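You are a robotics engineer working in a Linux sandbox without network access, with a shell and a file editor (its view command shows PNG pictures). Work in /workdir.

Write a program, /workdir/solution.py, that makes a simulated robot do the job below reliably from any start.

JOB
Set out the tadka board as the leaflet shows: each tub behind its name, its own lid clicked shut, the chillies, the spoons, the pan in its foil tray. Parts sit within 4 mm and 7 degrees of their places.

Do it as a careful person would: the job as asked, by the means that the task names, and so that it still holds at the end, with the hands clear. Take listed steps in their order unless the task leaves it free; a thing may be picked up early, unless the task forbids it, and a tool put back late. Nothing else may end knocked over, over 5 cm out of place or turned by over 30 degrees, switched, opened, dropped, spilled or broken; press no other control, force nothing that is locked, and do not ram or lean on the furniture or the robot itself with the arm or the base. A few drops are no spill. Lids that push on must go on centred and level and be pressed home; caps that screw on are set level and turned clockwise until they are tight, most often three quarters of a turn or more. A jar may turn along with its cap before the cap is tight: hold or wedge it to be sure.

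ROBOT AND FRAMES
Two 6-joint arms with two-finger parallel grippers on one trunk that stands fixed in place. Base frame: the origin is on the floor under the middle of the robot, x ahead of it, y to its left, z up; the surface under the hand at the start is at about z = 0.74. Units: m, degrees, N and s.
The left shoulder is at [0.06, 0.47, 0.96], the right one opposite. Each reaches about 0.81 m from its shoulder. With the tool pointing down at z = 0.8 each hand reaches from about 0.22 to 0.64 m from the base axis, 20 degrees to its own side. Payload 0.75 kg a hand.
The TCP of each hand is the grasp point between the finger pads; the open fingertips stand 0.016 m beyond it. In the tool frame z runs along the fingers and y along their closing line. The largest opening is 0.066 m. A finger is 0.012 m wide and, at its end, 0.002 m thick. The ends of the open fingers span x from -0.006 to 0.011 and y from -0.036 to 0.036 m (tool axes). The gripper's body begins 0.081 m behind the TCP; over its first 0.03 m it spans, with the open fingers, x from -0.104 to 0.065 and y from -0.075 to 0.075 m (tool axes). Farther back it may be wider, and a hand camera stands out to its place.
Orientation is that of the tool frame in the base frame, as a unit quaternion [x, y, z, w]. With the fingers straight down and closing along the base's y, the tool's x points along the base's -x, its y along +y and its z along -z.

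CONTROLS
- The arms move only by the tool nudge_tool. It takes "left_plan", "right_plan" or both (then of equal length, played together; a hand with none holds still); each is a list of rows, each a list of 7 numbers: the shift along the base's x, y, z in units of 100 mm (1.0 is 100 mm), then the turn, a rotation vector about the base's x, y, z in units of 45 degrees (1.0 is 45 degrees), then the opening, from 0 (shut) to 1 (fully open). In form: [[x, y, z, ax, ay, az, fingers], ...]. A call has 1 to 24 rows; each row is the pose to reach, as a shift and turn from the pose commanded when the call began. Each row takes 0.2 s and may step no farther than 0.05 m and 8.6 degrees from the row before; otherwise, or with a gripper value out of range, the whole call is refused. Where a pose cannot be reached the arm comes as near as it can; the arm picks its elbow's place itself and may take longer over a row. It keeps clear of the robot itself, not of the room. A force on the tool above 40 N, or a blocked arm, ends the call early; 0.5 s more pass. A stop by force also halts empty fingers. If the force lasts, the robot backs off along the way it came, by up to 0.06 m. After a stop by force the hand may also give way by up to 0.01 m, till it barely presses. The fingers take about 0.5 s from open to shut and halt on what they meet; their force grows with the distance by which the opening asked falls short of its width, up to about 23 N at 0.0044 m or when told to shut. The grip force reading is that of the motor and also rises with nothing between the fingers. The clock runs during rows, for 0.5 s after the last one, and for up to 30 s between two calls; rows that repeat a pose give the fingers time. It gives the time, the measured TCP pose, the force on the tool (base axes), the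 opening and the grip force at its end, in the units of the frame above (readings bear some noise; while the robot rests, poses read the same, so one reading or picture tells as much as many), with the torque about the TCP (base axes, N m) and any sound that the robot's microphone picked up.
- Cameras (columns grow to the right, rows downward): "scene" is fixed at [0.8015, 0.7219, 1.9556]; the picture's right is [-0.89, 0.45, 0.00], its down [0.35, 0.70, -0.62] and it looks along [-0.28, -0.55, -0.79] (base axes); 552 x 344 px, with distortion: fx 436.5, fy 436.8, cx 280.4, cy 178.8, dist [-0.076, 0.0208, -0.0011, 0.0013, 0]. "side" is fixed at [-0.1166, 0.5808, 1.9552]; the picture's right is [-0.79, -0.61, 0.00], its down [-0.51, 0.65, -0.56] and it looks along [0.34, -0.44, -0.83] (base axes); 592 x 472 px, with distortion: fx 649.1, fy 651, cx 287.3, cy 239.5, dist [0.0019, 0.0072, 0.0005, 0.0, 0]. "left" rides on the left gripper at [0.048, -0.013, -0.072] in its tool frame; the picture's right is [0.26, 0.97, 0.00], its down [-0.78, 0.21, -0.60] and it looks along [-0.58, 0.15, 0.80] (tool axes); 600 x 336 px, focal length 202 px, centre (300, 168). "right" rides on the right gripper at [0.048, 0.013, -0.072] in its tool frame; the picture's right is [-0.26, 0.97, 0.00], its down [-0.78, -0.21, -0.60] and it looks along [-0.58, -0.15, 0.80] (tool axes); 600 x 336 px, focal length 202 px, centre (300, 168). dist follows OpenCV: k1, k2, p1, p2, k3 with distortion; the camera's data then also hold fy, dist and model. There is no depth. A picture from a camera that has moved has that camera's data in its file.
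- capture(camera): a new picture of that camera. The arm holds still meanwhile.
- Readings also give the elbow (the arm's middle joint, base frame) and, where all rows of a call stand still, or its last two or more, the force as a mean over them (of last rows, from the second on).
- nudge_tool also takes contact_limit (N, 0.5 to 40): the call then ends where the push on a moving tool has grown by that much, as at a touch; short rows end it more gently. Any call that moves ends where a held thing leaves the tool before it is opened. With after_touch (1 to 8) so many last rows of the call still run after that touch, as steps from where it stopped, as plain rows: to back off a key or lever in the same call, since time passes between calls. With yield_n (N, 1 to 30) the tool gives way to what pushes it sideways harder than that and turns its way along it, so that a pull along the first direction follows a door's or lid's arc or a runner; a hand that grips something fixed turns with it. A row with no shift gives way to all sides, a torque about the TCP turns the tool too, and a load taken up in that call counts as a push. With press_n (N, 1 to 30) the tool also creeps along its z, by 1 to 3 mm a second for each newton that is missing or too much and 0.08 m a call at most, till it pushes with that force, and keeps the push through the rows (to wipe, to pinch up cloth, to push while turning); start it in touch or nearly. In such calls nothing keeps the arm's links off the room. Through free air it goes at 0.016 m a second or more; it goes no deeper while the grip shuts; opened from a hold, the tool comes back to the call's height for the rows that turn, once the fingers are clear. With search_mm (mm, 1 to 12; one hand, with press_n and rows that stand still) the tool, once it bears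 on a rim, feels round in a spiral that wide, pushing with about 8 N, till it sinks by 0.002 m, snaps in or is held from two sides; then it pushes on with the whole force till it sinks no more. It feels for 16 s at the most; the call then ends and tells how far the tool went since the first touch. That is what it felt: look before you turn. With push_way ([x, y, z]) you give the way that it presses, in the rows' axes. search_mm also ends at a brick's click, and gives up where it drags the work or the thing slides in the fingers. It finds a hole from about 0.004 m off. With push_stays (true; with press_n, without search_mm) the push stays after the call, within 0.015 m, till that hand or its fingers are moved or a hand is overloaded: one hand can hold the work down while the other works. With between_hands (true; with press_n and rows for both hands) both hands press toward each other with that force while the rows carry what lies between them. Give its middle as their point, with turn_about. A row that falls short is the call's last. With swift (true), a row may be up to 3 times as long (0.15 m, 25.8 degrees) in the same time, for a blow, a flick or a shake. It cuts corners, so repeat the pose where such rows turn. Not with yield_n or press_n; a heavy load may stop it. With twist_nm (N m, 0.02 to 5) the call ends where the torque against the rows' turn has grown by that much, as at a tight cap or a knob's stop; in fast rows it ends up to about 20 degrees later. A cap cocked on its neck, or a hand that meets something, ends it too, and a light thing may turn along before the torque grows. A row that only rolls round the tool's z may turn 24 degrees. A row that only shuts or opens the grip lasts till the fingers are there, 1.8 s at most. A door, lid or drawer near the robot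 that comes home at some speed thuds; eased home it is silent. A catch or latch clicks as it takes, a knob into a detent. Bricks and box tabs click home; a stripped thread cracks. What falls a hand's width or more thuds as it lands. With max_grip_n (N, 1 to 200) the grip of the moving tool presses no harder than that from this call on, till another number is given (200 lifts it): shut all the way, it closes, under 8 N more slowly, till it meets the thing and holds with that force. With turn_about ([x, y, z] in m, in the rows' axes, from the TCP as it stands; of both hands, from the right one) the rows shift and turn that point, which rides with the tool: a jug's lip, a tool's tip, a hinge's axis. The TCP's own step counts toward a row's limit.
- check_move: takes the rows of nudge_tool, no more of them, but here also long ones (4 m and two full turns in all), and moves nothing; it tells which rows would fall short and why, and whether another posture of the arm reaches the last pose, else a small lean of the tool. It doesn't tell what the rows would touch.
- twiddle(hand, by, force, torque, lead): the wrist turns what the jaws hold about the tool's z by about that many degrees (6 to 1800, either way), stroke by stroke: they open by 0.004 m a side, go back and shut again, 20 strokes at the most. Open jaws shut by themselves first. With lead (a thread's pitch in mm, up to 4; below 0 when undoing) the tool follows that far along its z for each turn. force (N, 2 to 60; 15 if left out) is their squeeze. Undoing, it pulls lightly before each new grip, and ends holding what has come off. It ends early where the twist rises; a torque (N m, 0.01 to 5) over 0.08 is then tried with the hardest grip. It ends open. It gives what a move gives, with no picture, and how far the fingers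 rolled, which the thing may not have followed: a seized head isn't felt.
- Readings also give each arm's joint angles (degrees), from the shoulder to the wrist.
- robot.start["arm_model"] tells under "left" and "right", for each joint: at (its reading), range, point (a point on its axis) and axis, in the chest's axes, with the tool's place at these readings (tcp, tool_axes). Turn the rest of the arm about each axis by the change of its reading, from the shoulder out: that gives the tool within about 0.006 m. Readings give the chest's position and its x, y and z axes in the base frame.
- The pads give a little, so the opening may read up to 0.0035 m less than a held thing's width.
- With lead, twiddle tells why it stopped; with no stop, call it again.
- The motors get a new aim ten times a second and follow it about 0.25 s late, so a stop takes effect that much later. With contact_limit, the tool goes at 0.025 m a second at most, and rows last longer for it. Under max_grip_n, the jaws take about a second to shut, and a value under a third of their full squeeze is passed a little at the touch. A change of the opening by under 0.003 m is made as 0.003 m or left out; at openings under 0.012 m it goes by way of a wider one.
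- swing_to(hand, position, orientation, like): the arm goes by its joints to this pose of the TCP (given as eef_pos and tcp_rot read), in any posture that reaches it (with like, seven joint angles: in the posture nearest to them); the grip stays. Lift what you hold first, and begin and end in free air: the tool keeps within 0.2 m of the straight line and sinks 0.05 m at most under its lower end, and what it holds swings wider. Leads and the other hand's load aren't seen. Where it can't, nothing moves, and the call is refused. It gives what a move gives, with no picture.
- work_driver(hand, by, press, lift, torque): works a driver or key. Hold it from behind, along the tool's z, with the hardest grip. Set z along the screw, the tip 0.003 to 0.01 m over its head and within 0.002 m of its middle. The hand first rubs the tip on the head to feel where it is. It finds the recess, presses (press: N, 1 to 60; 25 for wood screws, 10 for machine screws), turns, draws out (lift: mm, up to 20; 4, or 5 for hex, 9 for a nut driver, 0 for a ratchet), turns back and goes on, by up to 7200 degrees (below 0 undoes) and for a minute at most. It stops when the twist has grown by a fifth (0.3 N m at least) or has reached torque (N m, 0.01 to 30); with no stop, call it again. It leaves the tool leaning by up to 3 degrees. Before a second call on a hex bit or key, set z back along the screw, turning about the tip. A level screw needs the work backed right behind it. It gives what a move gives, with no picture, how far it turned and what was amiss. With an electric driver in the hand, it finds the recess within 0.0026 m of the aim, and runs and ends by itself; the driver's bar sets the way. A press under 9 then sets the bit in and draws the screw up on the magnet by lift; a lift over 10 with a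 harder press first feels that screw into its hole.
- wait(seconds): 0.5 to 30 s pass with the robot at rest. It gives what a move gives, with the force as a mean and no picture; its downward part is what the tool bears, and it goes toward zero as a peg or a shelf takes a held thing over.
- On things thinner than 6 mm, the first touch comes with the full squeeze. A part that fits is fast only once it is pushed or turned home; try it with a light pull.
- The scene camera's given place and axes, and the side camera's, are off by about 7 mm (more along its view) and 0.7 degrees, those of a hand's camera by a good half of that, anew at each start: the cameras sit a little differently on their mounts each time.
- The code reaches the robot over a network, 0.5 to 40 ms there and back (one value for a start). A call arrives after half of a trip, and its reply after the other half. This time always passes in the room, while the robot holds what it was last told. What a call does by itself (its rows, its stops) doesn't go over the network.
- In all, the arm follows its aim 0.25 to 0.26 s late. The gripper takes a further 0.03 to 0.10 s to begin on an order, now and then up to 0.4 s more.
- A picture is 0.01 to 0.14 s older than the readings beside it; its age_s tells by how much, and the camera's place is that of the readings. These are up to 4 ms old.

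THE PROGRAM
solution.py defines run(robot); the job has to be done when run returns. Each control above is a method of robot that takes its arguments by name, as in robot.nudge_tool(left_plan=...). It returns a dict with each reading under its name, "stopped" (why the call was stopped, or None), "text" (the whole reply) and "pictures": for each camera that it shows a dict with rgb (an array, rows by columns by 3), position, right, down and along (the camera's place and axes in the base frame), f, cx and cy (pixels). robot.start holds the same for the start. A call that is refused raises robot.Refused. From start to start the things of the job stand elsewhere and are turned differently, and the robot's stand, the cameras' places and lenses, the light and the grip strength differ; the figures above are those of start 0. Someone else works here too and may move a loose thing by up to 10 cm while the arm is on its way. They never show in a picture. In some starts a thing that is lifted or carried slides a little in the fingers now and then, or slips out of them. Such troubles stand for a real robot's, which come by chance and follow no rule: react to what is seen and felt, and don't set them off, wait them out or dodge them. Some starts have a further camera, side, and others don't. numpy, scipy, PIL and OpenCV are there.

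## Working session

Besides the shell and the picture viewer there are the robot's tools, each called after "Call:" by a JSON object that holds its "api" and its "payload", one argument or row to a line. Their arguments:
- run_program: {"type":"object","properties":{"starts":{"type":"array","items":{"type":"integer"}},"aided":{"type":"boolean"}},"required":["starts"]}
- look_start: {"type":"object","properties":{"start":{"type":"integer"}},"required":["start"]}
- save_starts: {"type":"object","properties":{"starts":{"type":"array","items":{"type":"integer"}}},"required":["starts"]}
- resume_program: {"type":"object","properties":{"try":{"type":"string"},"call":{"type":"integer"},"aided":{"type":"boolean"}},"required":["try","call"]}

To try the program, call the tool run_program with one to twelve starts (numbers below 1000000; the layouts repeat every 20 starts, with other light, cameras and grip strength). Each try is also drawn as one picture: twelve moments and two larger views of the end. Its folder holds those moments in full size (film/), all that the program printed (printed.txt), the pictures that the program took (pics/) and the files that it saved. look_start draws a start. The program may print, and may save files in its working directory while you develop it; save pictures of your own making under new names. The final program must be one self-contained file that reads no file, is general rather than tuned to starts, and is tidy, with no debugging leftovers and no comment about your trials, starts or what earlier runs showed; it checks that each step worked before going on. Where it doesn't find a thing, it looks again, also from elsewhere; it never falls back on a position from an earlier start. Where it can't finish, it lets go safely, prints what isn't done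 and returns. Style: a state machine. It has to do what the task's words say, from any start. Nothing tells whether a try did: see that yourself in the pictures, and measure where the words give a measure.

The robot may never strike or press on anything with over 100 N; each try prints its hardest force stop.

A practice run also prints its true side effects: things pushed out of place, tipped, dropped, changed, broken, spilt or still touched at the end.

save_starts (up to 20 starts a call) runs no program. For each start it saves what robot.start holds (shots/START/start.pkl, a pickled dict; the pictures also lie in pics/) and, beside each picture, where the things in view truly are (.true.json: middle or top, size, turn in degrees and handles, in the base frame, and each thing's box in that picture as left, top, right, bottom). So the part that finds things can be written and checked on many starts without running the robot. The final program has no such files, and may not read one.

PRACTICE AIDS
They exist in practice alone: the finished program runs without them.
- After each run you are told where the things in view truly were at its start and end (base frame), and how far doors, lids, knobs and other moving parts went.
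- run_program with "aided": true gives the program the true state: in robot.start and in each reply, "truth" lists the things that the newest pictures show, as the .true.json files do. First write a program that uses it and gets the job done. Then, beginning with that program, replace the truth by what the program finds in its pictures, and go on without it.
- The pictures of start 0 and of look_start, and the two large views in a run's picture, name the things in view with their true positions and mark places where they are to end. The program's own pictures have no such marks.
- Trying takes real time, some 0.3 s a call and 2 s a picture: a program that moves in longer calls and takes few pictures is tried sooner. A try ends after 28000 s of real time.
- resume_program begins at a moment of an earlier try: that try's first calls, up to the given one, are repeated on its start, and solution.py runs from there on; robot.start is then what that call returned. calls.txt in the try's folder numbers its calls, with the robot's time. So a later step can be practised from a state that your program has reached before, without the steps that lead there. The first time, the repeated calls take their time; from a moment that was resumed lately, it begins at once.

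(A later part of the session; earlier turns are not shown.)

Call:
{"api": "run_program", "payload": {
  "starts": [281,284,285,287,288,292,296,298,314,306,310,315]
}}

```text
start 281: the program ran to its end; ended at 1024 s after 746 calls; force stops 0; side effects: none; picture: runs/087_start281/film.png
truly, at the start (base frame, m): tadka board middle [0.483, 0.029, 0.771], turned -87.0 degrees; ghee tub middle [0.607, -0.195, 0.773], turned -90.0 degrees; hing tub middle [0.527, -0.195, 0.773], turned -90.0 degrees; cumin tub middle [0.607, -0.355, 0.773], turned -90.0 degrees; mustard tub middle [0.527, -0.275, 0.773], turned -90.0 degrees; garlic tub middle [0.539, -0.364, 0.773], turned 158.0 degrees; turmeric tub middle [0.596, -0.288, 0.773], turned 118.0 degrees; large ghee spoon middle [0.609, 0.313, 0.818], turned -92.0 degrees; medium cumin spoon middle [0.61, 0.417, 0.811], turned -92.0 degrees; small hing spoon middle [0.606, 0.365, 0.806], turned -92.0 degrees; foil drip tray middle [0.505, 0.426, 0.762], turned -92.0 degrees; black tadka pan middle [0.377, 0.386, 0.77], turned -84.0 degrees; whole chilli middle [0.433, 0.294, 0.755], turned -101.0 degrees; whole chilli middle [0.485, 0.291, 0.755], turned -92.0 degrees; whole chilli middle [0.538, 0.289, 0.755], turned -83.0 degrees; yellow lid middle [0.367, -0.275, 0.755], turned 90.0 degrees
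truly, at the end (base frame, m): tadka board middle [0.41, 0.007, 0.771], turned -87.0 degrees; ghee tub middle [0.505, -0.026, 0.776], turned -86.0 degrees; hing tub middle [0.508, -0.098, 0.776], turned -87.0 degrees; cumin tub middle [0.425, -0.03, 0.776], turned -87.0 degrees; mustard tub middle [0.429, -0.101, 0.776], turned -87.0 degrees; garlic tub middle [0.346, -0.033, 0.776], turned -87.0 degrees; turmeric tub middle [0.349, -0.105, 0.776], turned -85.0 degrees; large ghee spoon middle [0.526, 0.133, 0.833], turned -87.0 degrees; medium cumin spoon middle [0.525, 0.084, 0.827], turned -87.0 degrees; small hing spoon middle [0.526, 0.045, 0.821], turned -87.0 degrees; foil drip tray middle [0.346, 0.075, 0.766], turned 15.0 degrees; black tadka pan middle [0.299, 0.072, 0.778], turned -177.0 degrees; whole chilli middle [0.462, 0.042, 0.774], turned 2.0 degrees; whole chilli middle [0.457, 0.083, 0.774], turned 2.0 degrees; whole chilli middle [0.456, 0.123, 0.774], turned 4.0 degrees; yellow lid middle [0.505, -0.026, 0.797], turned -43.0 degrees
The tadka board is set out.

start 284: the program ran to its end; ended at 1074 s after 750 calls; force stops 0; side effects: none; picture: runs/087_start284/film.png
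truly, at the start (base frame, m): tadka board middle [0.483, -0.023, 0.771], turned -88.0 degrees; ghee tub middle [0.545, -0.25, 0.773], turned -92.0 degrees; hing tub middle [0.465, -0.247, 0.773], turned -92.0 degrees; cumin tub middle [0.541, -0.409, 0.773], turned -92.0 degrees; mustard tub middle [0.454, -0.319, 0.773], turned -154.0 degrees; garlic tub middle [0.461, -0.407, 0.773], turned -92.0 degrees; turmeric tub middle [0.543, -0.329, 0.773], turned -92.0 degrees; large ghee spoon middle [0.563, 0.216, 0.818], turned -93.0 degrees; medium cumin spoon middle [0.566, 0.32, 0.811], turned -93.0 degrees; small hing spoon middle [0.561, 0.269, 0.806], turned -93.0 degrees; foil drip tray middle [0.46, 0.33, 0.762], turned -93.0 degrees; black tadka pan middle [0.332, 0.292, 0.77], turned -85.0 degrees; whole chilli middle [0.387, 0.199, 0.755], turned -102.0 degrees; whole chilli middle [0.439, 0.196, 0.755], turned -93.0 degrees; whole chilli middle [0.491, 0.193, 0.755], turned -84.0 degrees; yellow lid middle [0.303, -0.323, 0.755], turned 88.0 degrees
truly, at the end (base frame, m): tadka board middle [0.412, -0.013, 0.771], turned -88.0 degrees; ghee tub middle [0.505, -0.048, 0.776], turned -89.0 degrees; hing tub middle [0.508, -0.12, 0.776], turned -87.0 degrees; cumin tub middle [0.425, -0.051, 0.776], turned -88.0 degrees; mustard tub middle [0.43, -0.122, 0.776], turned -85.0 degrees; garlic tub middle [0.346, -0.054, 0.776], turned -90.0 degrees; turmeric tub middle [0.348, -0.127, 0.776], turned -87.0 degrees; large ghee spoon middle [0.53, 0.111, 0.833], turned -88.0 degrees; medium cumin spoon middle [0.529, 0.065, 0.827], turned -88.0 degrees; small hing spoon middle [0.528, 0.022, 0.821], turned -88.0 degrees; foil drip tray middle [0.349, 0.056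, 0.766], turned 37.0 degrees; black tadka pan middle [0.302, 0.054, 0.777], turned -178.0 degrees; whole chilli middle [0.463, 0.062, 0.774], turned 4.0 degrees; whole chilli middle [0.459, 0.102, 0.774], turned 3.0 degrees; whole chilli middle [0.465, 0.021, 0.774], turned 3.0 degrees; yellow lid middle [0.505, -0.048, 0.797], turned -44.0 degrees
The tadka board is set out.

start 285: the program ran to its end; ended at 1359 s after 1014 calls; force stops 1, the hardest at 49 N; side effects: none; picture: runs/087_start285/film.png
truly, at the start (base frame, m): tadka board middle [0.411, 0.019, 0.771], turned -88.0 degrees; ghee tub middle [0.557, -0.195, 0.773], turned -90.0 degrees; hing tub middle [0.477, -0.195, 0.773], turned -90.0 degrees; cumin tub middle [0.557, -0.355, 0.773], turned -90.0 degrees; mustard tub middle [0.477, -0.275, 0.773], turned -90.0 degrees; garlic tub middle [0.476, -0.341, 0.773], turned 32.0 degrees; turmeric tub middle [0.568, -0.278, 0.773], turned 163.0 degrees; large ghee spoon middle [0.576, 0.284, 0.818], turned -89.0 degrees; medium cumin spoon middle [0.571, 0.388, 0.811], turned -89.0 degrees; small hing spoon middle [0.57, 0.336, 0.806], turned -89.0 degrees; foil drip tray middle [0.466, 0.39, 0.762], turned -89.0 degrees; black tadka pan middle [0.34, 0.344, 0.77], turned -81.0 degrees; whole chilli middle [0.401, 0.255, 0.755], turned -98.0 degrees; whole chilli middle [0.454, 0.255, 0.755], turned -89.0 degrees; whole chilli middle [0.506, 0.256, 0.755], turned -80.0 degrees; yellow lid middle [0.317, -0.275, 0.755], turned 90.0 degrees
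truly, at the end (base frame, m): tadka board middle [0.402, 0.026, 0.771], turned -87.0 degrees; ghee tub middle [0.497, -0.006, 0.776], turned -87.0 degrees; hing tub middle [0.501, -0.079, 0.776], turned -86.0 degrees; cumin tub middle [0.418, -0.011, 0.776], turned -86.0 degrees; mustard tub middle [0.42, -0.084, 0.776], turned -88.0 degrees; garlic tub middle [0.336, -0.018, 0.776], turned -89.0 degrees; turmeric tub middle [0.342, -0.087, 0.776], turned -85.0 degrees; large ghee spoon middle [0.517, 0.151, 0.833], turned -87.0 degrees; medium cumin spoon middle [0.518, 0.104, 0.826], turned -87.0 degrees; small hing spoon middle [0.517, 0.063, 0.821], turned -87.0 degrees; foil drip tray middle [0.338, 0.093, 0.765], turned -99.0 degrees; black tadka pan middle [0.292, 0.09, 0.777], turned -177.0 degrees; whole chilli middle [0.452, 0.061, 0.774], turned 3.0 degrees; whole chilli middle [0.45, 0.102, 0.774], turned 4.0 degrees; whole chilli middle [0.45, 0.141, 0.774], turned 5.0 degrees; yellow lid middle [0.497, -0.006, 0.797], turned -131.0 degrees
Setback on trying to lower it into its place and let go (mustard tub): stopped in row 4 (right hand): the force on the tool passed its limit at 49 N (the readings are from after the stop); the commanded pose is now the measured one
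The tadka board is set out.

start 287: the program ran to its end; ended at 1065 s after 810 calls; force stops 0; side effects: none; picture: runs/087_start287/film.png
truly, at the start (base frame, m): tadka board middle [0.439, 0.025, 0.771], turned -89.0 degrees; ghee tub middle [0.557, -0.203, 0.773], turned -93.0 degrees; hing tub middle [0.469, -0.184, 0.773], turned -69.0 degrees; cumin tub middle [0.548, -0.363, 0.773], turned -93.0 degrees; mustard tub middle [0.473, -0.279, 0.773], turned -93.0 degrees; garlic tub middle [0.469, -0.359, 0.773], turned -93.0 degrees; turmeric tub middle [0.553, -0.283, 0.773], turned -93.0 degrees; large ghee spoon middle [0.556, 0.291, 0.818], turned -88.0 degrees; medium cumin spoon middle [0.55, 0.395, 0.811], turned -88.0 degrees; small hing spoon middle [0.549, 0.343, 0.806], turned -88.0 degrees; foil drip tray middle [0.445, 0.396, 0.762], turned -88.0 degrees; black tadka pan middle [0.32, 0.347, 0.77], turned -80.0 degrees; whole chilli middle [0.382, 0.259, 0.755], turned -97.0 degrees; whole chilli middle [0.434, 0.26, 0.755], turned -88.0 degrees; whole chilli middle [0.487, 0.262, 0.755], turned -79.0 degrees; yellow lid middle [0.313, -0.27, 0.755], turned 87.0 degrees
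truly, at the end (base frame, m): tadka board middle [0.435, 0.029, 0.771], turned -89.0 degrees; ghee tub middle [0.528, -0.007, 0.776], turned -86.0 degrees; hing tub middle [0.529, -0.08, 0.776], turned -88.0 degrees; cumin tub middle [0.449, -0.008, 0.776], turned -87.0 degrees; mustard tub middle [0.449, -0.079, 0.776], turned -89.0 degrees; garlic tub middle [0.369, -0.009, 0.776], turned -90.0 degrees; turmeric tub middle [0.37, -0.082, 0.776], turned -88.0 degrees; large ghee spoon middle [0.556, 0.15, 0.833], turned -89.0 degrees; medium cumin spoon middle [0.554, 0.102, 0.826], turned -89.0 degrees; small hing spoon middle [0.55, 0.062, 0.821], turned -89.0 degrees; foil drip tray middle [0.374, 0.1, 0.765], turned 102.0 degrees; black tadka pan middle [0.326, 0.099, 0.777], turned -180.0 degrees; whole chilli middle [0.485, 0.062, 0.774], turned 1.0 degrees; whole chilli middle [0.486, 0.142, 0.774], turned 1.0 degrees; whole chilli middle [0.487, 0.103, 0.774], turned 2.0 degrees; yellow lid middle [0.528, -0.007, 0.797], turned -47.0 degrees
Setback on trying to take the part (left chilli): the fingers did not get round it
Setback on trying to take the part (left chilli): the fingers did not get round it
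Setback on trying to take the part (left chilli): the fingers did not get round it
Not done: left chilli

start 288: the program ran to its end; ended at 1023 s after 763 calls; force stops 0; side effects: none; picture: runs/087_start288/film.png
truly, at the start (base frame, m): tadka board middle [0.479, -0.021, 0.771], turned -90.0 degrees; ghee tub middle [0.557, -0.245, 0.773], turned -90.0 degrees; hing tub middle [0.497, -0.23, 0.773], turned -161.0 degrees; cumin tub middle [0.572, -0.411, 0.773], turned 138.0 degrees; mustard tub middle [0.477, -0.325, 0.773], turned -90.0 degrees; garlic tub middle [0.477, -0.405, 0.773], turned -90.0 degrees; turmeric tub middle [0.573, -0.311, 0.773], turned 171.0 degrees; large ghee spoon middle [0.567, 0.215, 0.818], turned -94.0 degrees; medium cumin spoon middle [0.572, 0.319, 0.811], turned -94.0 degrees; small hing spoon middle [0.566, 0.267, 0.806], turned -94.0 degrees; foil drip tray middle [0.467, 0.331, 0.762], turned -94.0 degrees; black tadka pan middle [0.337, 0.296, 0.77], turned -86.0 degrees; whole chilli middle [0.39, 0.202, 0.755], turned -103.0 degrees; whole chilli middle [0.443, 0.198, 0.755], turned -94.0 degrees; whole chilli middle [0.495, 0.194, 0.755], turned -85.0 degrees; yellow lid middle [0.317, -0.325, 0.755], turned 90.0 degrees
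truly, at the end (base frame, m): tadka board middle [0.422, -0.016, 0.771], turned -89.0 degrees; ghee tub middle [0.514, -0.054, 0.776], turned -88.0 degrees; hing tub middle [0.516, -0.125, 0.776], turned -88.0 degrees; cumin tub middle [0.435, -0.053, 0.776], turned -89.0 degrees; mustard tub middle [0.435, -0.126, 0.776], turned -90.0 degrees; garlic tub middle [0.356, -0.055, 0.776], turned -90.0 degrees; turmeric tub middle [0.357, -0.126, 0.776], turned -89.0 degrees; large ghee spoon middle [0.543, 0.105, 0.833], turned -89.0 degrees; medium cumin spoon middle [0.541, 0.056, 0.826], turned -89.0 degrees; small hing spoon middle [0.538, 0.019, 0.821], turned -90.0 degrees; foil drip tray middle [0.361, 0.055, 0.766], turned -77.0 degrees; black tadka pan middle [0.314, 0.054, 0.778], turned -179.0 degrees; whole chilli middle [0.473, 0.017, 0.774], turned 1.0 degrees; whole chilli middle [0.472, 0.058, 0.774], turned 0.0 degrees; whole chilli middle [0.473, 0.098, 0.774], turned 2.0 degrees; yellow lid middle [0.514, -0.054, 0.797], turned -45.0 degrees
Setback on trying to bring it over its place (garlic tub): it has slipped out
The tadka board is set out.

start 292: the program ran to its end; ended at 1082 s after 829 calls; force stops 0; side effects: none; picture: runs/087_start292/film.png
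truly, at the start (base frame, m): tadka board middle [0.529, 0.029, 0.771], turned -94.0 degrees; ghee tub middle [0.668, -0.198, 0.773], turned -90.0 degrees; hing tub middle [0.588, -0.198, 0.773], turned -90.0 degrees; cumin tub middle [0.654, -0.344, 0.773], turned -86.0 degrees; mustard tub middle [0.597, -0.271, 0.773], turned -52.0 degrees; garlic tub middle [0.574, -0.363, 0.773], turned 16.0 degrees; turmeric tub middle [0.667, -0.278, 0.773], turned -90.0 degrees; large ghee spoon middle [0.654, 0.281, 0.818], turned -90.0 degrees; medium cumin spoon middle [0.651, 0.385, 0.811], turned -90.0 degrees; small hing spoon middle [0.649, 0.333, 0.806], turned -90.0 degrees; foil drip tray middle [0.545, 0.388, 0.762], turned -90.0 degrees; black tadka pan middle [0.419, 0.343, 0.77], turned -82.0 degrees; whole chilli middle [0.479, 0.253, 0.755], turned -99.0 degrees; whole chilli middle [0.532, 0.253, 0.755], turned -90.0 degrees; whole chilli middle [0.584, 0.253, 0.755], turned -81.0 degrees; yellow lid middle [0.427, -0.277, 0.755], turned 90.0 degrees
truly, at the end (base frame, m): tadka board middle [0.454, 0.001, 0.771], turned -90.0 degrees; ghee tub middle [0.546, -0.038, 0.776], turned -91.0 degrees; hing tub middle [0.546, -0.109, 0.776], turned -89.0 degrees; cumin tub middle [0.465, -0.037, 0.776], turned -89.0 degrees; mustard tub middle [0.467, -0.108, 0.776], turned -91.0 degrees; garlic tub middle [0.387, -0.035, 0.776], turned -92.0 degrees; turmeric tub middle [0.387, -0.108, 0.776], turned -90.0 degrees; large ghee spoon middle [0.577, 0.12, 0.833], turned -90.0 degrees; medium cumin spoon middle [0.574, 0.071, 0.826], turned -90.0 degrees; small hing spoon middle [0.571, 0.031, 0.821], turned -93.0 degrees; foil drip tray middle [0.394,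 0.073, 0.766], turned 79.0 degrees; black tadka pan middle [0.347, 0.073, 0.777], turned -180.0 degrees; whole chilli middle [0.506, 0.113, 0.774], turned -2.0 degrees; whole chilli middle [0.506, 0.073, 0.774], turned 1.0 degrees; whole chilli middle [0.505, 0.034, 0.774], turned 1.0 degrees; yellow lid middle [0.546, -0.038, 0.797], turned -46.0 degrees
Setback on trying to lower it into its place and let go (yellow lid): it does not go in
The tadka board is set out.

start 296: the program ran to its end; ended at 936 s after 685 calls; force stops 0; side effects: none; picture: runs/087_start296/film.png
truly, at the start (base frame, m): tadka board middle [0.468, 0.032, 0.771], turned -89.0 degrees; ghee tub middle [0.568, -0.199, 0.773], turned -91.0 degrees; hing tub middle [0.469, -0.2, 0.773], turned -169.0 degrees; cumin tub middle [0.564, -0.359, 0.773], turned -91.0 degrees; mustard tub middle [0.486, -0.278, 0.773], turned -91.0 degrees; garlic tub middle [0.484, -0.357, 0.773], turned -91.0 degrees; turmeric tub middle [0.557, -0.266, 0.773], turned 49.0 degrees; large ghee spoon middle [0.552, 0.276, 0.818], turned -91.0 degrees; medium cumin spoon middle [0.551, 0.38, 0.811], turned -91.0 degrees; small hing spoon middle [0.548, 0.328, 0.806], turned -91.0 degrees; foil drip tray middle [0.445, 0.385, 0.762], turned -91.0 degrees; black tadka pan middle [0.318, 0.342, 0.77], turned -83.0 degrees; whole chilli middle [0.377, 0.252, 0.755], turned -100.0 degrees; whole chilli middle [0.429, 0.251, 0.755], turned -91.0 degrees; whole chilli middle [0.482, 0.25, 0.755], turned -82.0 degrees; yellow lid middle [0.326, -0.274, 0.755], turned 89.0 degrees
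truly, at the end (base frame, m): tadka board middle [0.406, 0.012, 0.771], turned -90.0 degrees; ghee tub middle [0.499, -0.027, 0.776], turned -91.0 degrees; hing tub middle [0.5, -0.097, 0.776], turned -88.0 degrees; cumin tub middle [0.419, -0.027, 0.776], turned -89.0 degrees; mustard tub middle [0.419, -0.097, 0.776], turned -90.0 degrees; garlic tub middle [0.34, -0.027, 0.776], turned -92.0 degrees; turmeric tub middle [0.34, -0.098, 0.776], turned -89.0 degrees; large ghee spoon middle [0.528, 0.131, 0.833], turned -90.0 degrees; medium cumin spoon middle [0.525, 0.084, 0.827], turned -90.0 degrees; small hing spoon middle [0.524, 0.044, 0.821], turned -90.0 degrees; foil drip tray middle [0.345, 0.083, 0.766], turned 102.0 degrees; black tadka pan middle [0.299, 0.083, 0.777], turned -180.0 degrees; whole chilli middle [0.457, 0.044, 0.774], turned 1.0 degrees; whole chilli middle [0.457, 0.084, 0.774], turned 0.0 degrees; whole chilli middle [0.457, 0.125, 0.774], turned 0.0 degrees; yellow lid middle [0.499, -0.027, 0.797], turned -46.0 degrees
The tadka board is set out.

start 298: the program ran to its end; ended at 1091 s after 858 calls; force stops 0; side effects: none; picture: runs/087_start298/film.png
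truly, at the start (base frame, m): tadka board middle [0.511, -0.027, 0.771], turned -92.0 degrees; ghee tub middle [0.557, -0.245, 0.773], turned -90.0 degrees; hing tub middle [0.477, -0.245, 0.773], turned -90.0 degrees; cumin tub middle [0.557, -0.405, 0.773], turned -90.0 degrees; mustard tub middle [0.477, -0.325, 0.773], turned -90.0 degrees; garlic tub middle [0.494, -0.408, 0.773], turned -97.0 degrees; turmeric tub middle [0.557, -0.325, 0.773], turned -90.0 degrees; large ghee spoon middle [0.566, 0.266, 0.818], turned -89.0 degrees; medium cumin spoon middle [0.562, 0.37, 0.811], turned -89.0 degrees; small hing spoon middle [0.561, 0.318, 0.806], turned -89.0 degrees; foil drip tray middle [0.456, 0.372, 0.762], turned -89.0 degrees; black tadka pan middle [0.331, 0.325, 0.77], turned -81.0 degrees; whole chilli middle [0.392, 0.236, 0.755], turned -98.0 degrees; whole chilli middle [0.445, 0.237, 0.755], turned -89.0 degrees; whole chilli middle [0.497, 0.238, 0.755], turned -80.0 degrees; yellow lid middle [0.3, -0.312, 0.755], turned 110.0 degrees
truly, at the end (base frame, m): tadka board middle [0.453, 0.009, 0.771], turned -92.0 degrees; ghee tub middle [0.543, -0.033, 0.776], turned -90.0 degrees; hing tub middle [0.543, -0.103, 0.776], turned -91.0 degrees; cumin tub middle [0.463, -0.029, 0.776], turned -91.0 degrees; mustard tub middle [0.461, -0.102, 0.776], turned -92.0 degrees; garlic tub middle [0.384, -0.028, 0.776], turned -92.0 degrees; turmeric tub middle [0.383, -0.098, 0.776], turned -92.0 degrees; large ghee spoon middle [0.579, 0.124, 0.833], turned -92.0 degrees; medium cumin spoon middle [0.575, 0.075, 0.826], turned -92.0 degrees; small hing spoon middle [0.571, 0.037, 0.821], turned -92.0 degrees; foil drip tray middle [0.395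, 0.082, 0.766], turned -170.0 degrees; black tadka pan middle [0.349, 0.082, 0.778], turned 179.0 degrees; whole chilli middle [0.505, 0.04, 0.774], turned -1.0 degrees; whole chilli middle [0.509, 0.12, 0.774], turned -1.0 degrees; whole chilli middle [0.509, 0.08, 0.774], turned -2.0 degrees; yellow lid middle [0.543, -0.033, 0.797], turned -27.0 degrees
The tadka board is set out.

start 314: the program ran to its end; ended at 1308 s after 871 calls; force stops 0; side effects: none; picture: runs/087_start314/film.png
truly, at the start (base frame, m): tadka board middle [0.441, 0.026, 0.771], turned -2.0 degrees; ghee tub middle [0.588, -0.182, 0.773], turned -163.0 degrees; hing tub middle [0.492, -0.18, 0.773], turned -87.0 degrees; cumin tub middle [0.579, -0.336, 0.773], turned -87.0 degrees; mustard tub middle [0.495, -0.26, 0.773], turned -87.0 degrees; garlic tub middle [0.499, -0.339, 0.773], turned -87.0 degrees; turmeric tub middle [0.575, -0.256, 0.773], turned -87.0 degrees; large ghee spoon middle [0.569, 0.281, 0.818], turned -84.0 degrees; medium cumin spoon middle [0.556, 0.385, 0.811], turned -84.0 degrees; small hing spoon middle [0.559, 0.333, 0.806], turned -84.0 degrees; foil drip tray middle [0.451, 0.378, 0.762], turned -84.0 degrees; black tadka pan middle [0.33, 0.321, 0.77], turned -76.0 degrees; whole chilli middle [0.398, 0.237, 0.755], turned -93.0 degrees; whole chilli middle [0.45, 0.242, 0.755], turned -84.0 degrees; whole chilli middle [0.502, 0.247, 0.755], turned -75.0 degrees; yellow lid middle [0.328, -0.286, 0.755], turned 96.0 degrees
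truly, at the end (base frame, m): tadka board middle [0.355, 0.007, 0.771], turned -1.0 degrees; ghee tub middle [0.396, 0.096, 0.776], turned -3.0 degrees; hing tub middle [0.467, 0.097, 0.776], turned -1.0 degrees; cumin tub middle [0.393, 0.019, 0.776], turned 1.0 degrees; mustard tub middle [0.465, 0.017, 0.776], turned -3.0 degrees; garlic tub middle [0.392, -0.061, 0.776], turned -1.0 degrees; turmeric tub middle [0.464, -0.062, 0.776], turned 0.0 degrees; large ghee spoon middle [0.238, 0.131, 0.833], turned -1.0 degrees; medium cumin spoon middle [0.287, 0.128, 0.826], turned -1.0 degrees; small hing spoon middle [0.327, 0.124, 0.821], turned -1.0 degrees; foil drip tray middle [0.283, -0.053, 0.766], turned -169.0 degrees; black tadka pan middle [0.282, -0.099, 0.777], turned -91.0 degrees; whole chilli middle [0.244, 0.061, 0.774], turned 89.0 degrees; whole chilli middle [0.323, 0.059, 0.774], turned 89.0 degrees; whole chilli middle [0.283, 0.061, 0.774], turned 89.0 degrees; yellow lid middle [0.396, 0.096, 0.797], turned 47.0 degrees
Setback on trying to bring it over its place (hing tub): stopped in row 4 (right hand): the held thing left the tool; the commanded pose is now the measured one
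The tadka board is set out.

start 306: the program ran to its end; ended at 1154 s after 891 calls; force stops 0; side effects: none; picture: runs/087_start306/film.png
truly, at the start (base frame, m): tadka board middle [0.569, -0.021, 0.771], turned 176.0 degrees; ghee tub middle [0.672, -0.231, 0.773], turned -33.0 degrees; hing tub middle [0.577, -0.245, 0.773], turned -90.0 degrees; cumin tub middle [0.657, -0.405, 0.773], turned -90.0 degrees; mustard tub middle [0.577, -0.325, 0.773], turned -90.0 degrees; garlic tub middle [0.577, -0.405, 0.773], turned -90.0 degrees; turmeric tub middle [0.656, -0.338, 0.773], turned -123.0 degrees; large ghee spoon middle [0.674, 0.264, 0.818], turned -90.0 degrees; medium cumin spoon middle [0.672, 0.368, 0.811], turned -90.0 degrees; small hing spoon middle [0.67, 0.316, 0.806], turned -90.0 degrees; foil drip tray middle [0.567, 0.373, 0.762], turned -90.0 degrees; black tadka pan middle [0.44, 0.329, 0.77], turned -82.0 degrees; whole chilli middle [0.499, 0.239, 0.755], turned -99.0 degrees; whole chilli middle [0.552, 0.238, 0.755], turned -90.0 degrees; whole chilli middle [0.604, 0.238, 0.755], turned -81.0 degrees; yellow lid middle [0.417, -0.325, 0.755], turned 90.0 degrees
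truly, at the end (base frame, m): tadka board middle [0.438, -0.006, 0.771], turned -93.0 degrees; ghee tub middle [0.527, -0.049, 0.776], turned -94.0 degrees; hing tub middle [0.526, -0.12, 0.776], turned -91.0 degrees; cumin tub middle [0.45, -0.044, 0.776], turned -90.0 degrees; mustard tub middle [0.446, -0.117, 0.776], turned -92.0 degrees; garlic tub middle [0.369, -0.041, 0.776], turned -93.0 degrees; turmeric tub middle [0.365, -0.114, 0.776], turned -91.0 degrees; large ghee spoon middle [0.565, 0.107, 0.833], turned -93.0 degrees; medium cumin spoon middle [0.561, 0.06, 0.826], turned -93.0 degrees; small hing spoon middle [0.555, 0.018, 0.821], turned -93.0 degrees; foil drip tray middle [0.381, 0.068, 0.766], turned 99.0 degrees; black tadka pan middle [0.333, 0.069, 0.777], turned 178.0 degrees; whole chilli middle [0.494, 0.104, 0.774], turned -3.0 degrees; whole chilli middle [0.49, 0.025, 0.774], turned -3.0 degrees; whole chilli middle [0.492, 0.064, 0.774], turned -2.0 degrees; yellow lid middle [0.527, -0.049, 0.797], turned -48.0 degrees
The tadka board is set out.

start 310: the program ran to its end; ended at 1208 s after 848 calls; force stops 0; side effects: none; picture: runs/087_start310/film.png
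truly, at the start (base frame, m): tadka board middle [0.585, -0.076, 0.771], turned -94.0 degrees; ghee tub middle [0.654, -0.299, 0.773], turned -89.0 degrees; hing tub middle [0.574, -0.3, 0.773], turned -89.0 degrees; cumin tub middle [0.655, -0.459, 0.773], turned -89.0 degrees; mustard tub middle [0.556, -0.369, 0.773], turned 102.0 degrees; garlic tub middle [0.575, -0.46, 0.773], turned -89.0 degrees; turmeric tub middle [0.655, -0.379, 0.773], turned -89.0 degrees; large ghee spoon middle [0.679, 0.189, 0.818], turned -87.0 degrees; medium cumin spoon middle [0.67, 0.292, 0.811], turned -87.0 degrees; small hing spoon middle [0.671, 0.24, 0.806], turned -87.0 degrees; foil drip tray middle [0.565, 0.291, 0.762], turned -87.0 degrees; black tadka pan middle [0.441, 0.239, 0.77], turned -79.0 degrees; whole chilli middle [0.506, 0.152, 0.755], turned -96.0 degrees; whole chilli middle [0.558, 0.155, 0.755], turned -87.0 degrees; whole chilli middle [0.61, 0.158, 0.755], turned -78.0 degrees; yellow lid middle [0.415, -0.381, 0.755], turned 91.0 degrees
truly, at the end (base frame, m): tadka board middle [0.431, -0.048, 0.771], turned -90.0 degrees; ghee tub middle [0.523, -0.085, 0.776], turned -91.0 degrees; hing tub middle [0.524, -0.158, 0.776], turned -89.0 degrees; cumin tub middle [0.442, -0.085, 0.776], turned -90.0 degrees; mustard tub middle [0.442, -0.159, 0.776], turned -93.0 degrees; garlic tub middle [0.363, -0.086, 0.776], turned -91.0 degrees; turmeric tub middle [0.362, -0.159, 0.776], turned -91.0 degrees; large ghee spoon middle [0.553, 0.07, 0.833], turned -90.0 degrees; medium cumin spoon middle [0.55, 0.022, 0.826], turned -90.0 degrees; small hing spoon middle [0.546, -0.016, 0.821], turned -90.0 degrees; foil drip tray middle [0.37, 0.024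, 0.766], turned 102.0 degrees; black tadka pan middle [0.324, 0.024, 0.777], turned -179.0 degrees; whole chilli middle [0.483, 0.064, 0.774], turned 0.0 degrees; whole chilli middle [0.484, 0.025, 0.774], turned 1.0 degrees; whole chilli middle [0.482, -0.015, 0.774], turned 1.0 degrees; yellow lid middle [0.523, -0.085, 0.797], turned -45.0 degrees
The tadka board is set out.

start 315: the program ran to its end; ended at 1497 s after 1162 calls; force stops 0; side effects: none; picture: runs/087_start315/film.png
truly, at the start (base frame, m): tadka board middle [0.509, 0.029, 0.771], turned -86.0 degrees; ghee tub middle [0.568, -0.183, 0.773], turned 162.0 degrees; hing tub middle [0.482, -0.184, 0.773], turned 76.0 degrees; cumin tub middle [0.557, -0.355, 0.773], turned -90.0 degrees; mustard tub middle [0.483, -0.262, 0.773], turned 36.0 degrees; garlic tub middle [0.477, -0.355, 0.773], turned -90.0 degrees; turmeric tub middle [0.557, -0.275, 0.773], turned -90.0 degrees; large ghee spoon middle [0.694, 0.278, 0.743], turned -78.0 degrees; medium cumin spoon middle [0.571, 0.388, 0.811], turned -92.0 degrees; small hing spoon middle [0.567, 0.336, 0.806], turned -92.0 degrees; foil drip tray middle [0.465, 0.396, 0.762], turned -92.0 degrees; black tadka pan middle [0.338, 0.355, 0.77], turned -84.0 degrees; whole chilli middle [0.395, 0.263, 0.755], turned -101.0 degrees; whole chilli middle [0.447, 0.261, 0.755], turned -92.0 degrees; whole chilli middle [0.499, 0.259, 0.755], turned -83.0 degrees; yellow lid middle [0.317, -0.275, 0.755], turned 90.0 degrees
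truly, at the end (base frame, m): tadka board middle [0.42, 0.008, 0.771], turned -90.0 degrees; ghee tub middle [0.513, -0.029, 0.776], turned -89.0 degrees; hing tub middle [0.514, -0.101, 0.776], turned -88.0 degrees; cumin tub middle [0.434, -0.03, 0.776], turned -89.0 degrees; mustard tub middle [0.432, -0.103, 0.776], turned -88.0 degrees; garlic tub middle [0.354, -0.031, 0.776], turned -92.0 degrees; turmeric tub middle [0.353, -0.104, 0.776], turned -89.0 degrees; large ghee spoon middle [0.541, 0.128, 0.833], turned -90.0 degrees; medium cumin spoon middle [0.539, 0.08, 0.826], turned -90.0 degrees; small hing spoon middle [0.535, 0.04, 0.821], turned -90.0 degrees; foil drip tray middle [0.359, 0.079, 0.766], turned 170.0 degrees; black tadka pan middle [0.312, 0.078, 0.777], turned -179.0 degrees; whole chilli middle [0.474, 0.042, 0.774], turned -1.0 degrees; whole chilli middle [0.472, 0.08, 0.774], turned 0.0 degrees; whole chilli middle [0.471, 0.12, 0.774], turned 0.0 degrees; yellow lid middle [0.513, -0.029, 0.797], turned -47.0 degrees
Setback on trying to lower it into its place and let go (medium spoon): it does not go in
The tadka board is set out.
```

```bash
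cd /workdir/dev; cmp ../solution.py ../exp/final_C.py && echo same; python3 fin.py 087; python3 - <<'EOF'
import numpy as np,math
# board x,y,yaw | ghee hing cumin mustard garlic turmeric | large medium small | foil pan | chillies
D={281:"410 7 -87|505 -26 508 -98 425 -30 429 -101 346 -33 349 -105|526 133 525 84 526 45|346 75 299 72|456 123 457 83 462 42",
284:"412 -13 -88|505 -48 508 -120 425 -51 430 -122 346 -54 348 -127|530 111 529 65 528 22|349 56 302 54|459 102 463 62 465 21",
285:"402 26 -87|497 -6 501 -79 418 -11 420 -84 336 -18 342 -87|517 151 518 104 517 63|338 93 292 90|450 141 450 102 452 61",
287:"435 29 -89|528 -7 529 -80 449 -8 449 -79 369 -9 370 -82|556 150 554 102 550 62|374 100 326 99|486 142 487 103 485 62",
288:"422 -16 -89|514 -54 516 -125 435 -53 435 -126 356 -55 357 -126|543 105 541 56 538 19|361 55 314 54|473 98 472 58 473 17",
292:"454 1 -90|546 -38 546 -109 465 -37 467 -108 387 -35 387 -108|577 120 574 71 571 31|394 73 347 73|506 113 506 73 505 34",
296:"406 12 -90|499 -27 500 -97 419 -27 419 -97 340 -27 340 -98|528 131 525 84 524 44|345 83 299 83|457 125 457 84 457 44",
298:"453 9 -92|543 -33 543 -103 463 -29 461 -102 384 -28 383 -98|579 124 575 75 571 37|395 82 349 82|509 120 509 80 505 40",
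314:"355 7 -1|396 96 467 97 393 19 465 17 392 -61 464 -62|238 131 287 128 327 124|283 -53 282 -99|244 61 283 61 323 59",
306:"438 -6 -93|527 -49 526 -120 450 -44 446 -117 369 -41 365 -114|565 107 561 60 555 18|381 68 333 69|494 104 492 64 490 25",
310:"431 -48 -90|523 -85 524 -158 442 -85 442 -159 363 -86 362 -159|553 70 550 22 546 -16|370 24 324 24|483 64 484 25 482 -15",
315:"420 8 -90|513 -29 514 -101 434 -30 432 -103 354 -31 353 -104|541 128 539 80 535 40|359 79 312 78|471 120 472 80 474 42"}
N=np.array([(38,92),(110,92),(38,12),(110,12),(38,-68),(110,-68),(-119.1,120.5),(-71.1,118.1),(-31.1,116),(-73,-60),(-73,-107.5),(-113,52),(-73,52),(-33,52)])
for s,t in D.items():
    v=np.array(t.replace('|',' ').split(),float); b=v[:2]; P=v[3:].reshape(-1,2)
    def miss(a): a=math.radians(a); return (P-b)@np.array([[math.cos(a),-math.sin(a)],[math.sin(a),math.cos(a)]])-N
    a=min(v[2]+np.linspace(-.5,.5,11),key=lambda a:(miss(a)**2).sum()); m=np.linalg.norm(miss(a),axis=1)
    print(s,'tubs',m[:6].max().round(1),'spoons',m[6:9].round(1),'foil/pan',m[9:11].round(1),'chillies',m[11:].round(1))
EOF
```

```text
same
281 tubs 2.5 spoons [2.4 1.2 2. ] foil/pan [1.5 1.9] chillies [0.5 0.9 2.1]
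284 tubs 1.8 spoons [2.2 3.  1.4] foil/pan [1.7 1.8] chillies [0.6 1.8 2.5]
285 tubs 2.3 spoons [1.5 2.1 1.1] foil/pan [2.5 3.2] chillies [2.5 0.3 0.9]
287 tubs 1.8 spoons [2.4 2.  0.5] foil/pan [1.1 1.4] chillies [1.1 1.2 1.7]
288 tubs 1.7 spoons [2.2 2.  2.3] foil/pan [1.2 1.6] chillies [0.6 1.  0.9]
292 tubs 2.1 spoons [2.1 1.8 1.1] foil/pan [1.2 1.4] chillies [0.9 0.9 1.1]
296 tubs 1.8 spoons [2.5 1.4 2.2] foil/pan [1.7 1.6] chillies [0.4 1.4 1.6]
298 tubs 1.7 spoons [1.8 2.2 1.2] foil/pan [1.9 3.5] chillies [0.6 1.8 1.1]
314 tubs 2.6 spoons [1.3 1.8 1. ] foil/pan [2.6 2.1] chillies [1.  0.6 0.6]
306 tubs 1.7 spoons [1.6 1.9 2. ] foil/pan [1.6 2.7] chillies [1.1 1.3 1.4]
310 tubs 1.4 spoons [1.6 1.2 1.5] foil/pan [1.6 1.2] chillies [0.9 0.9 1.1]
315 tubs 1.7 spoons [1.6 1.5 0.7] foil/pan [1.5 2.1] chillies [1.4 1.6 2.4]
```

View /workdir/view/p.png

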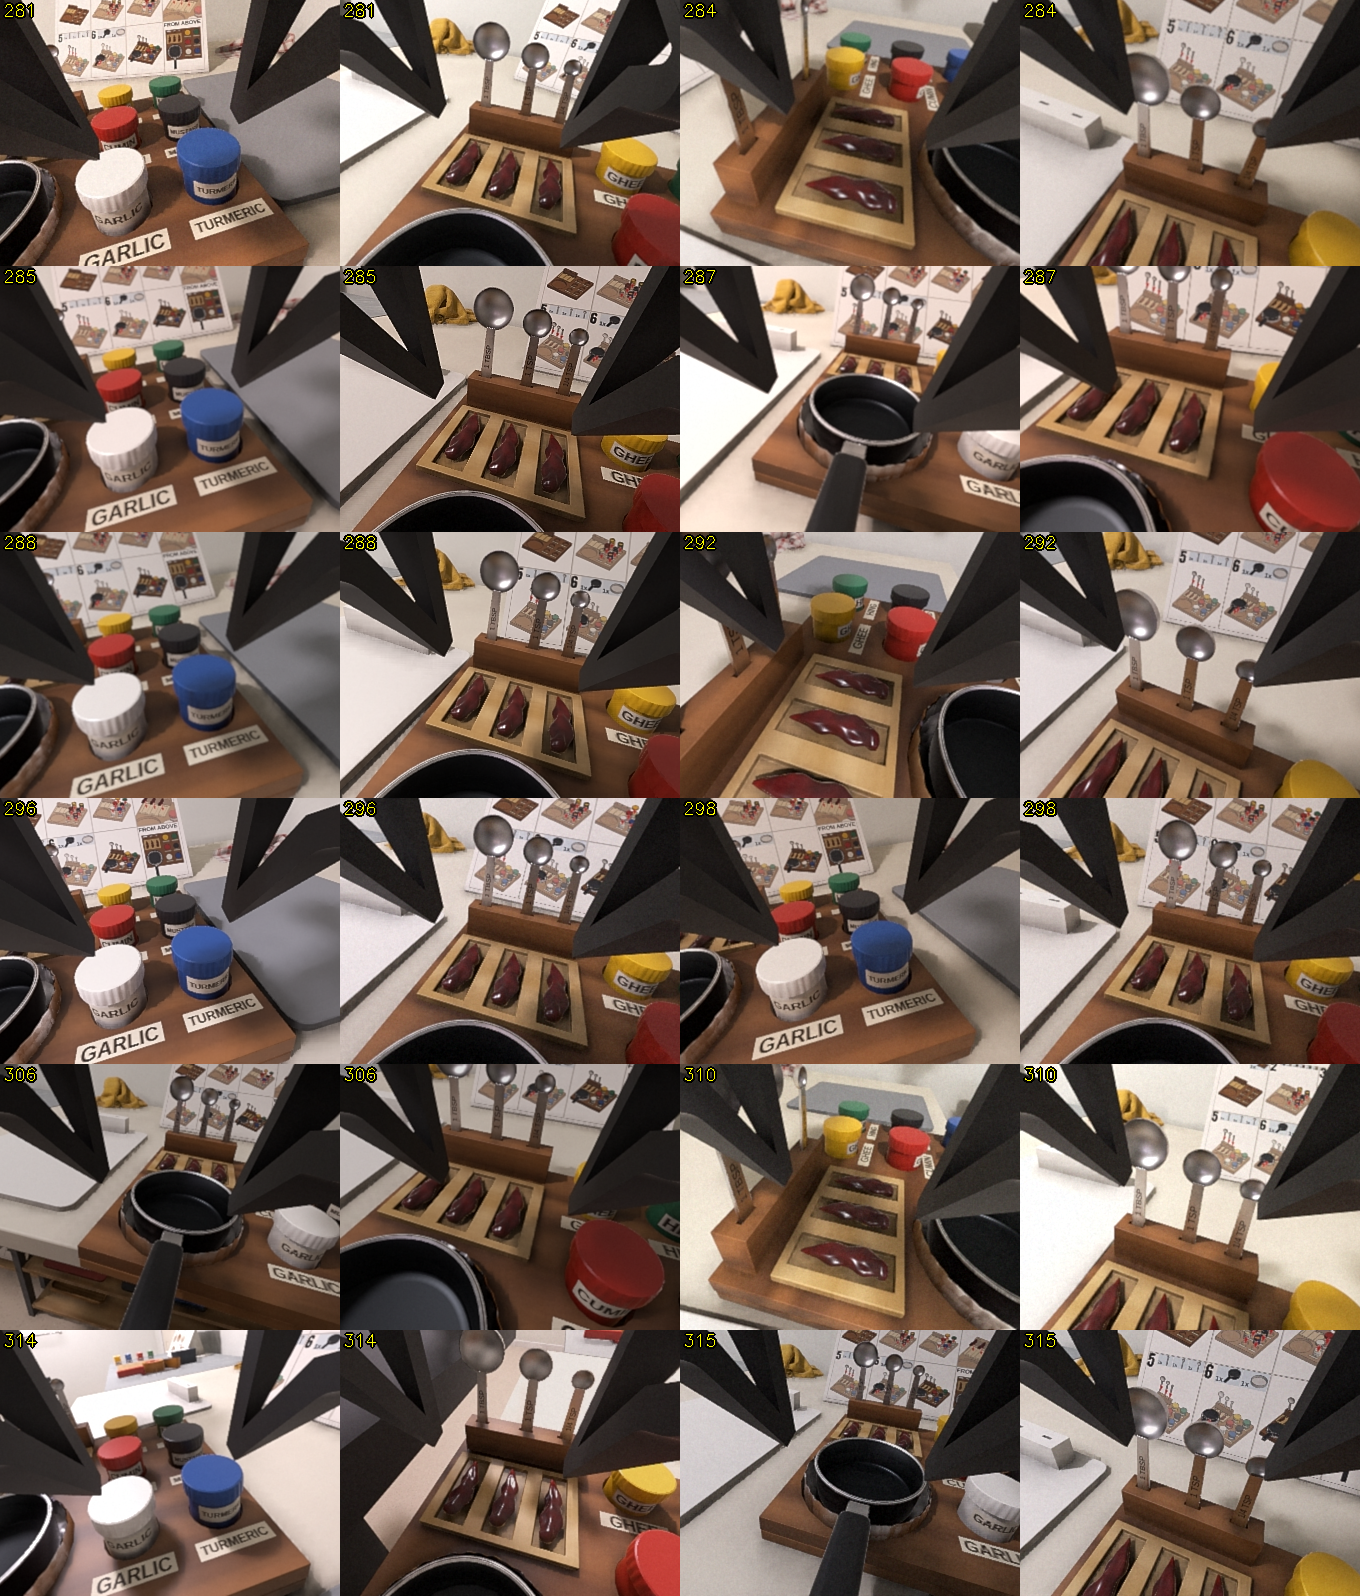

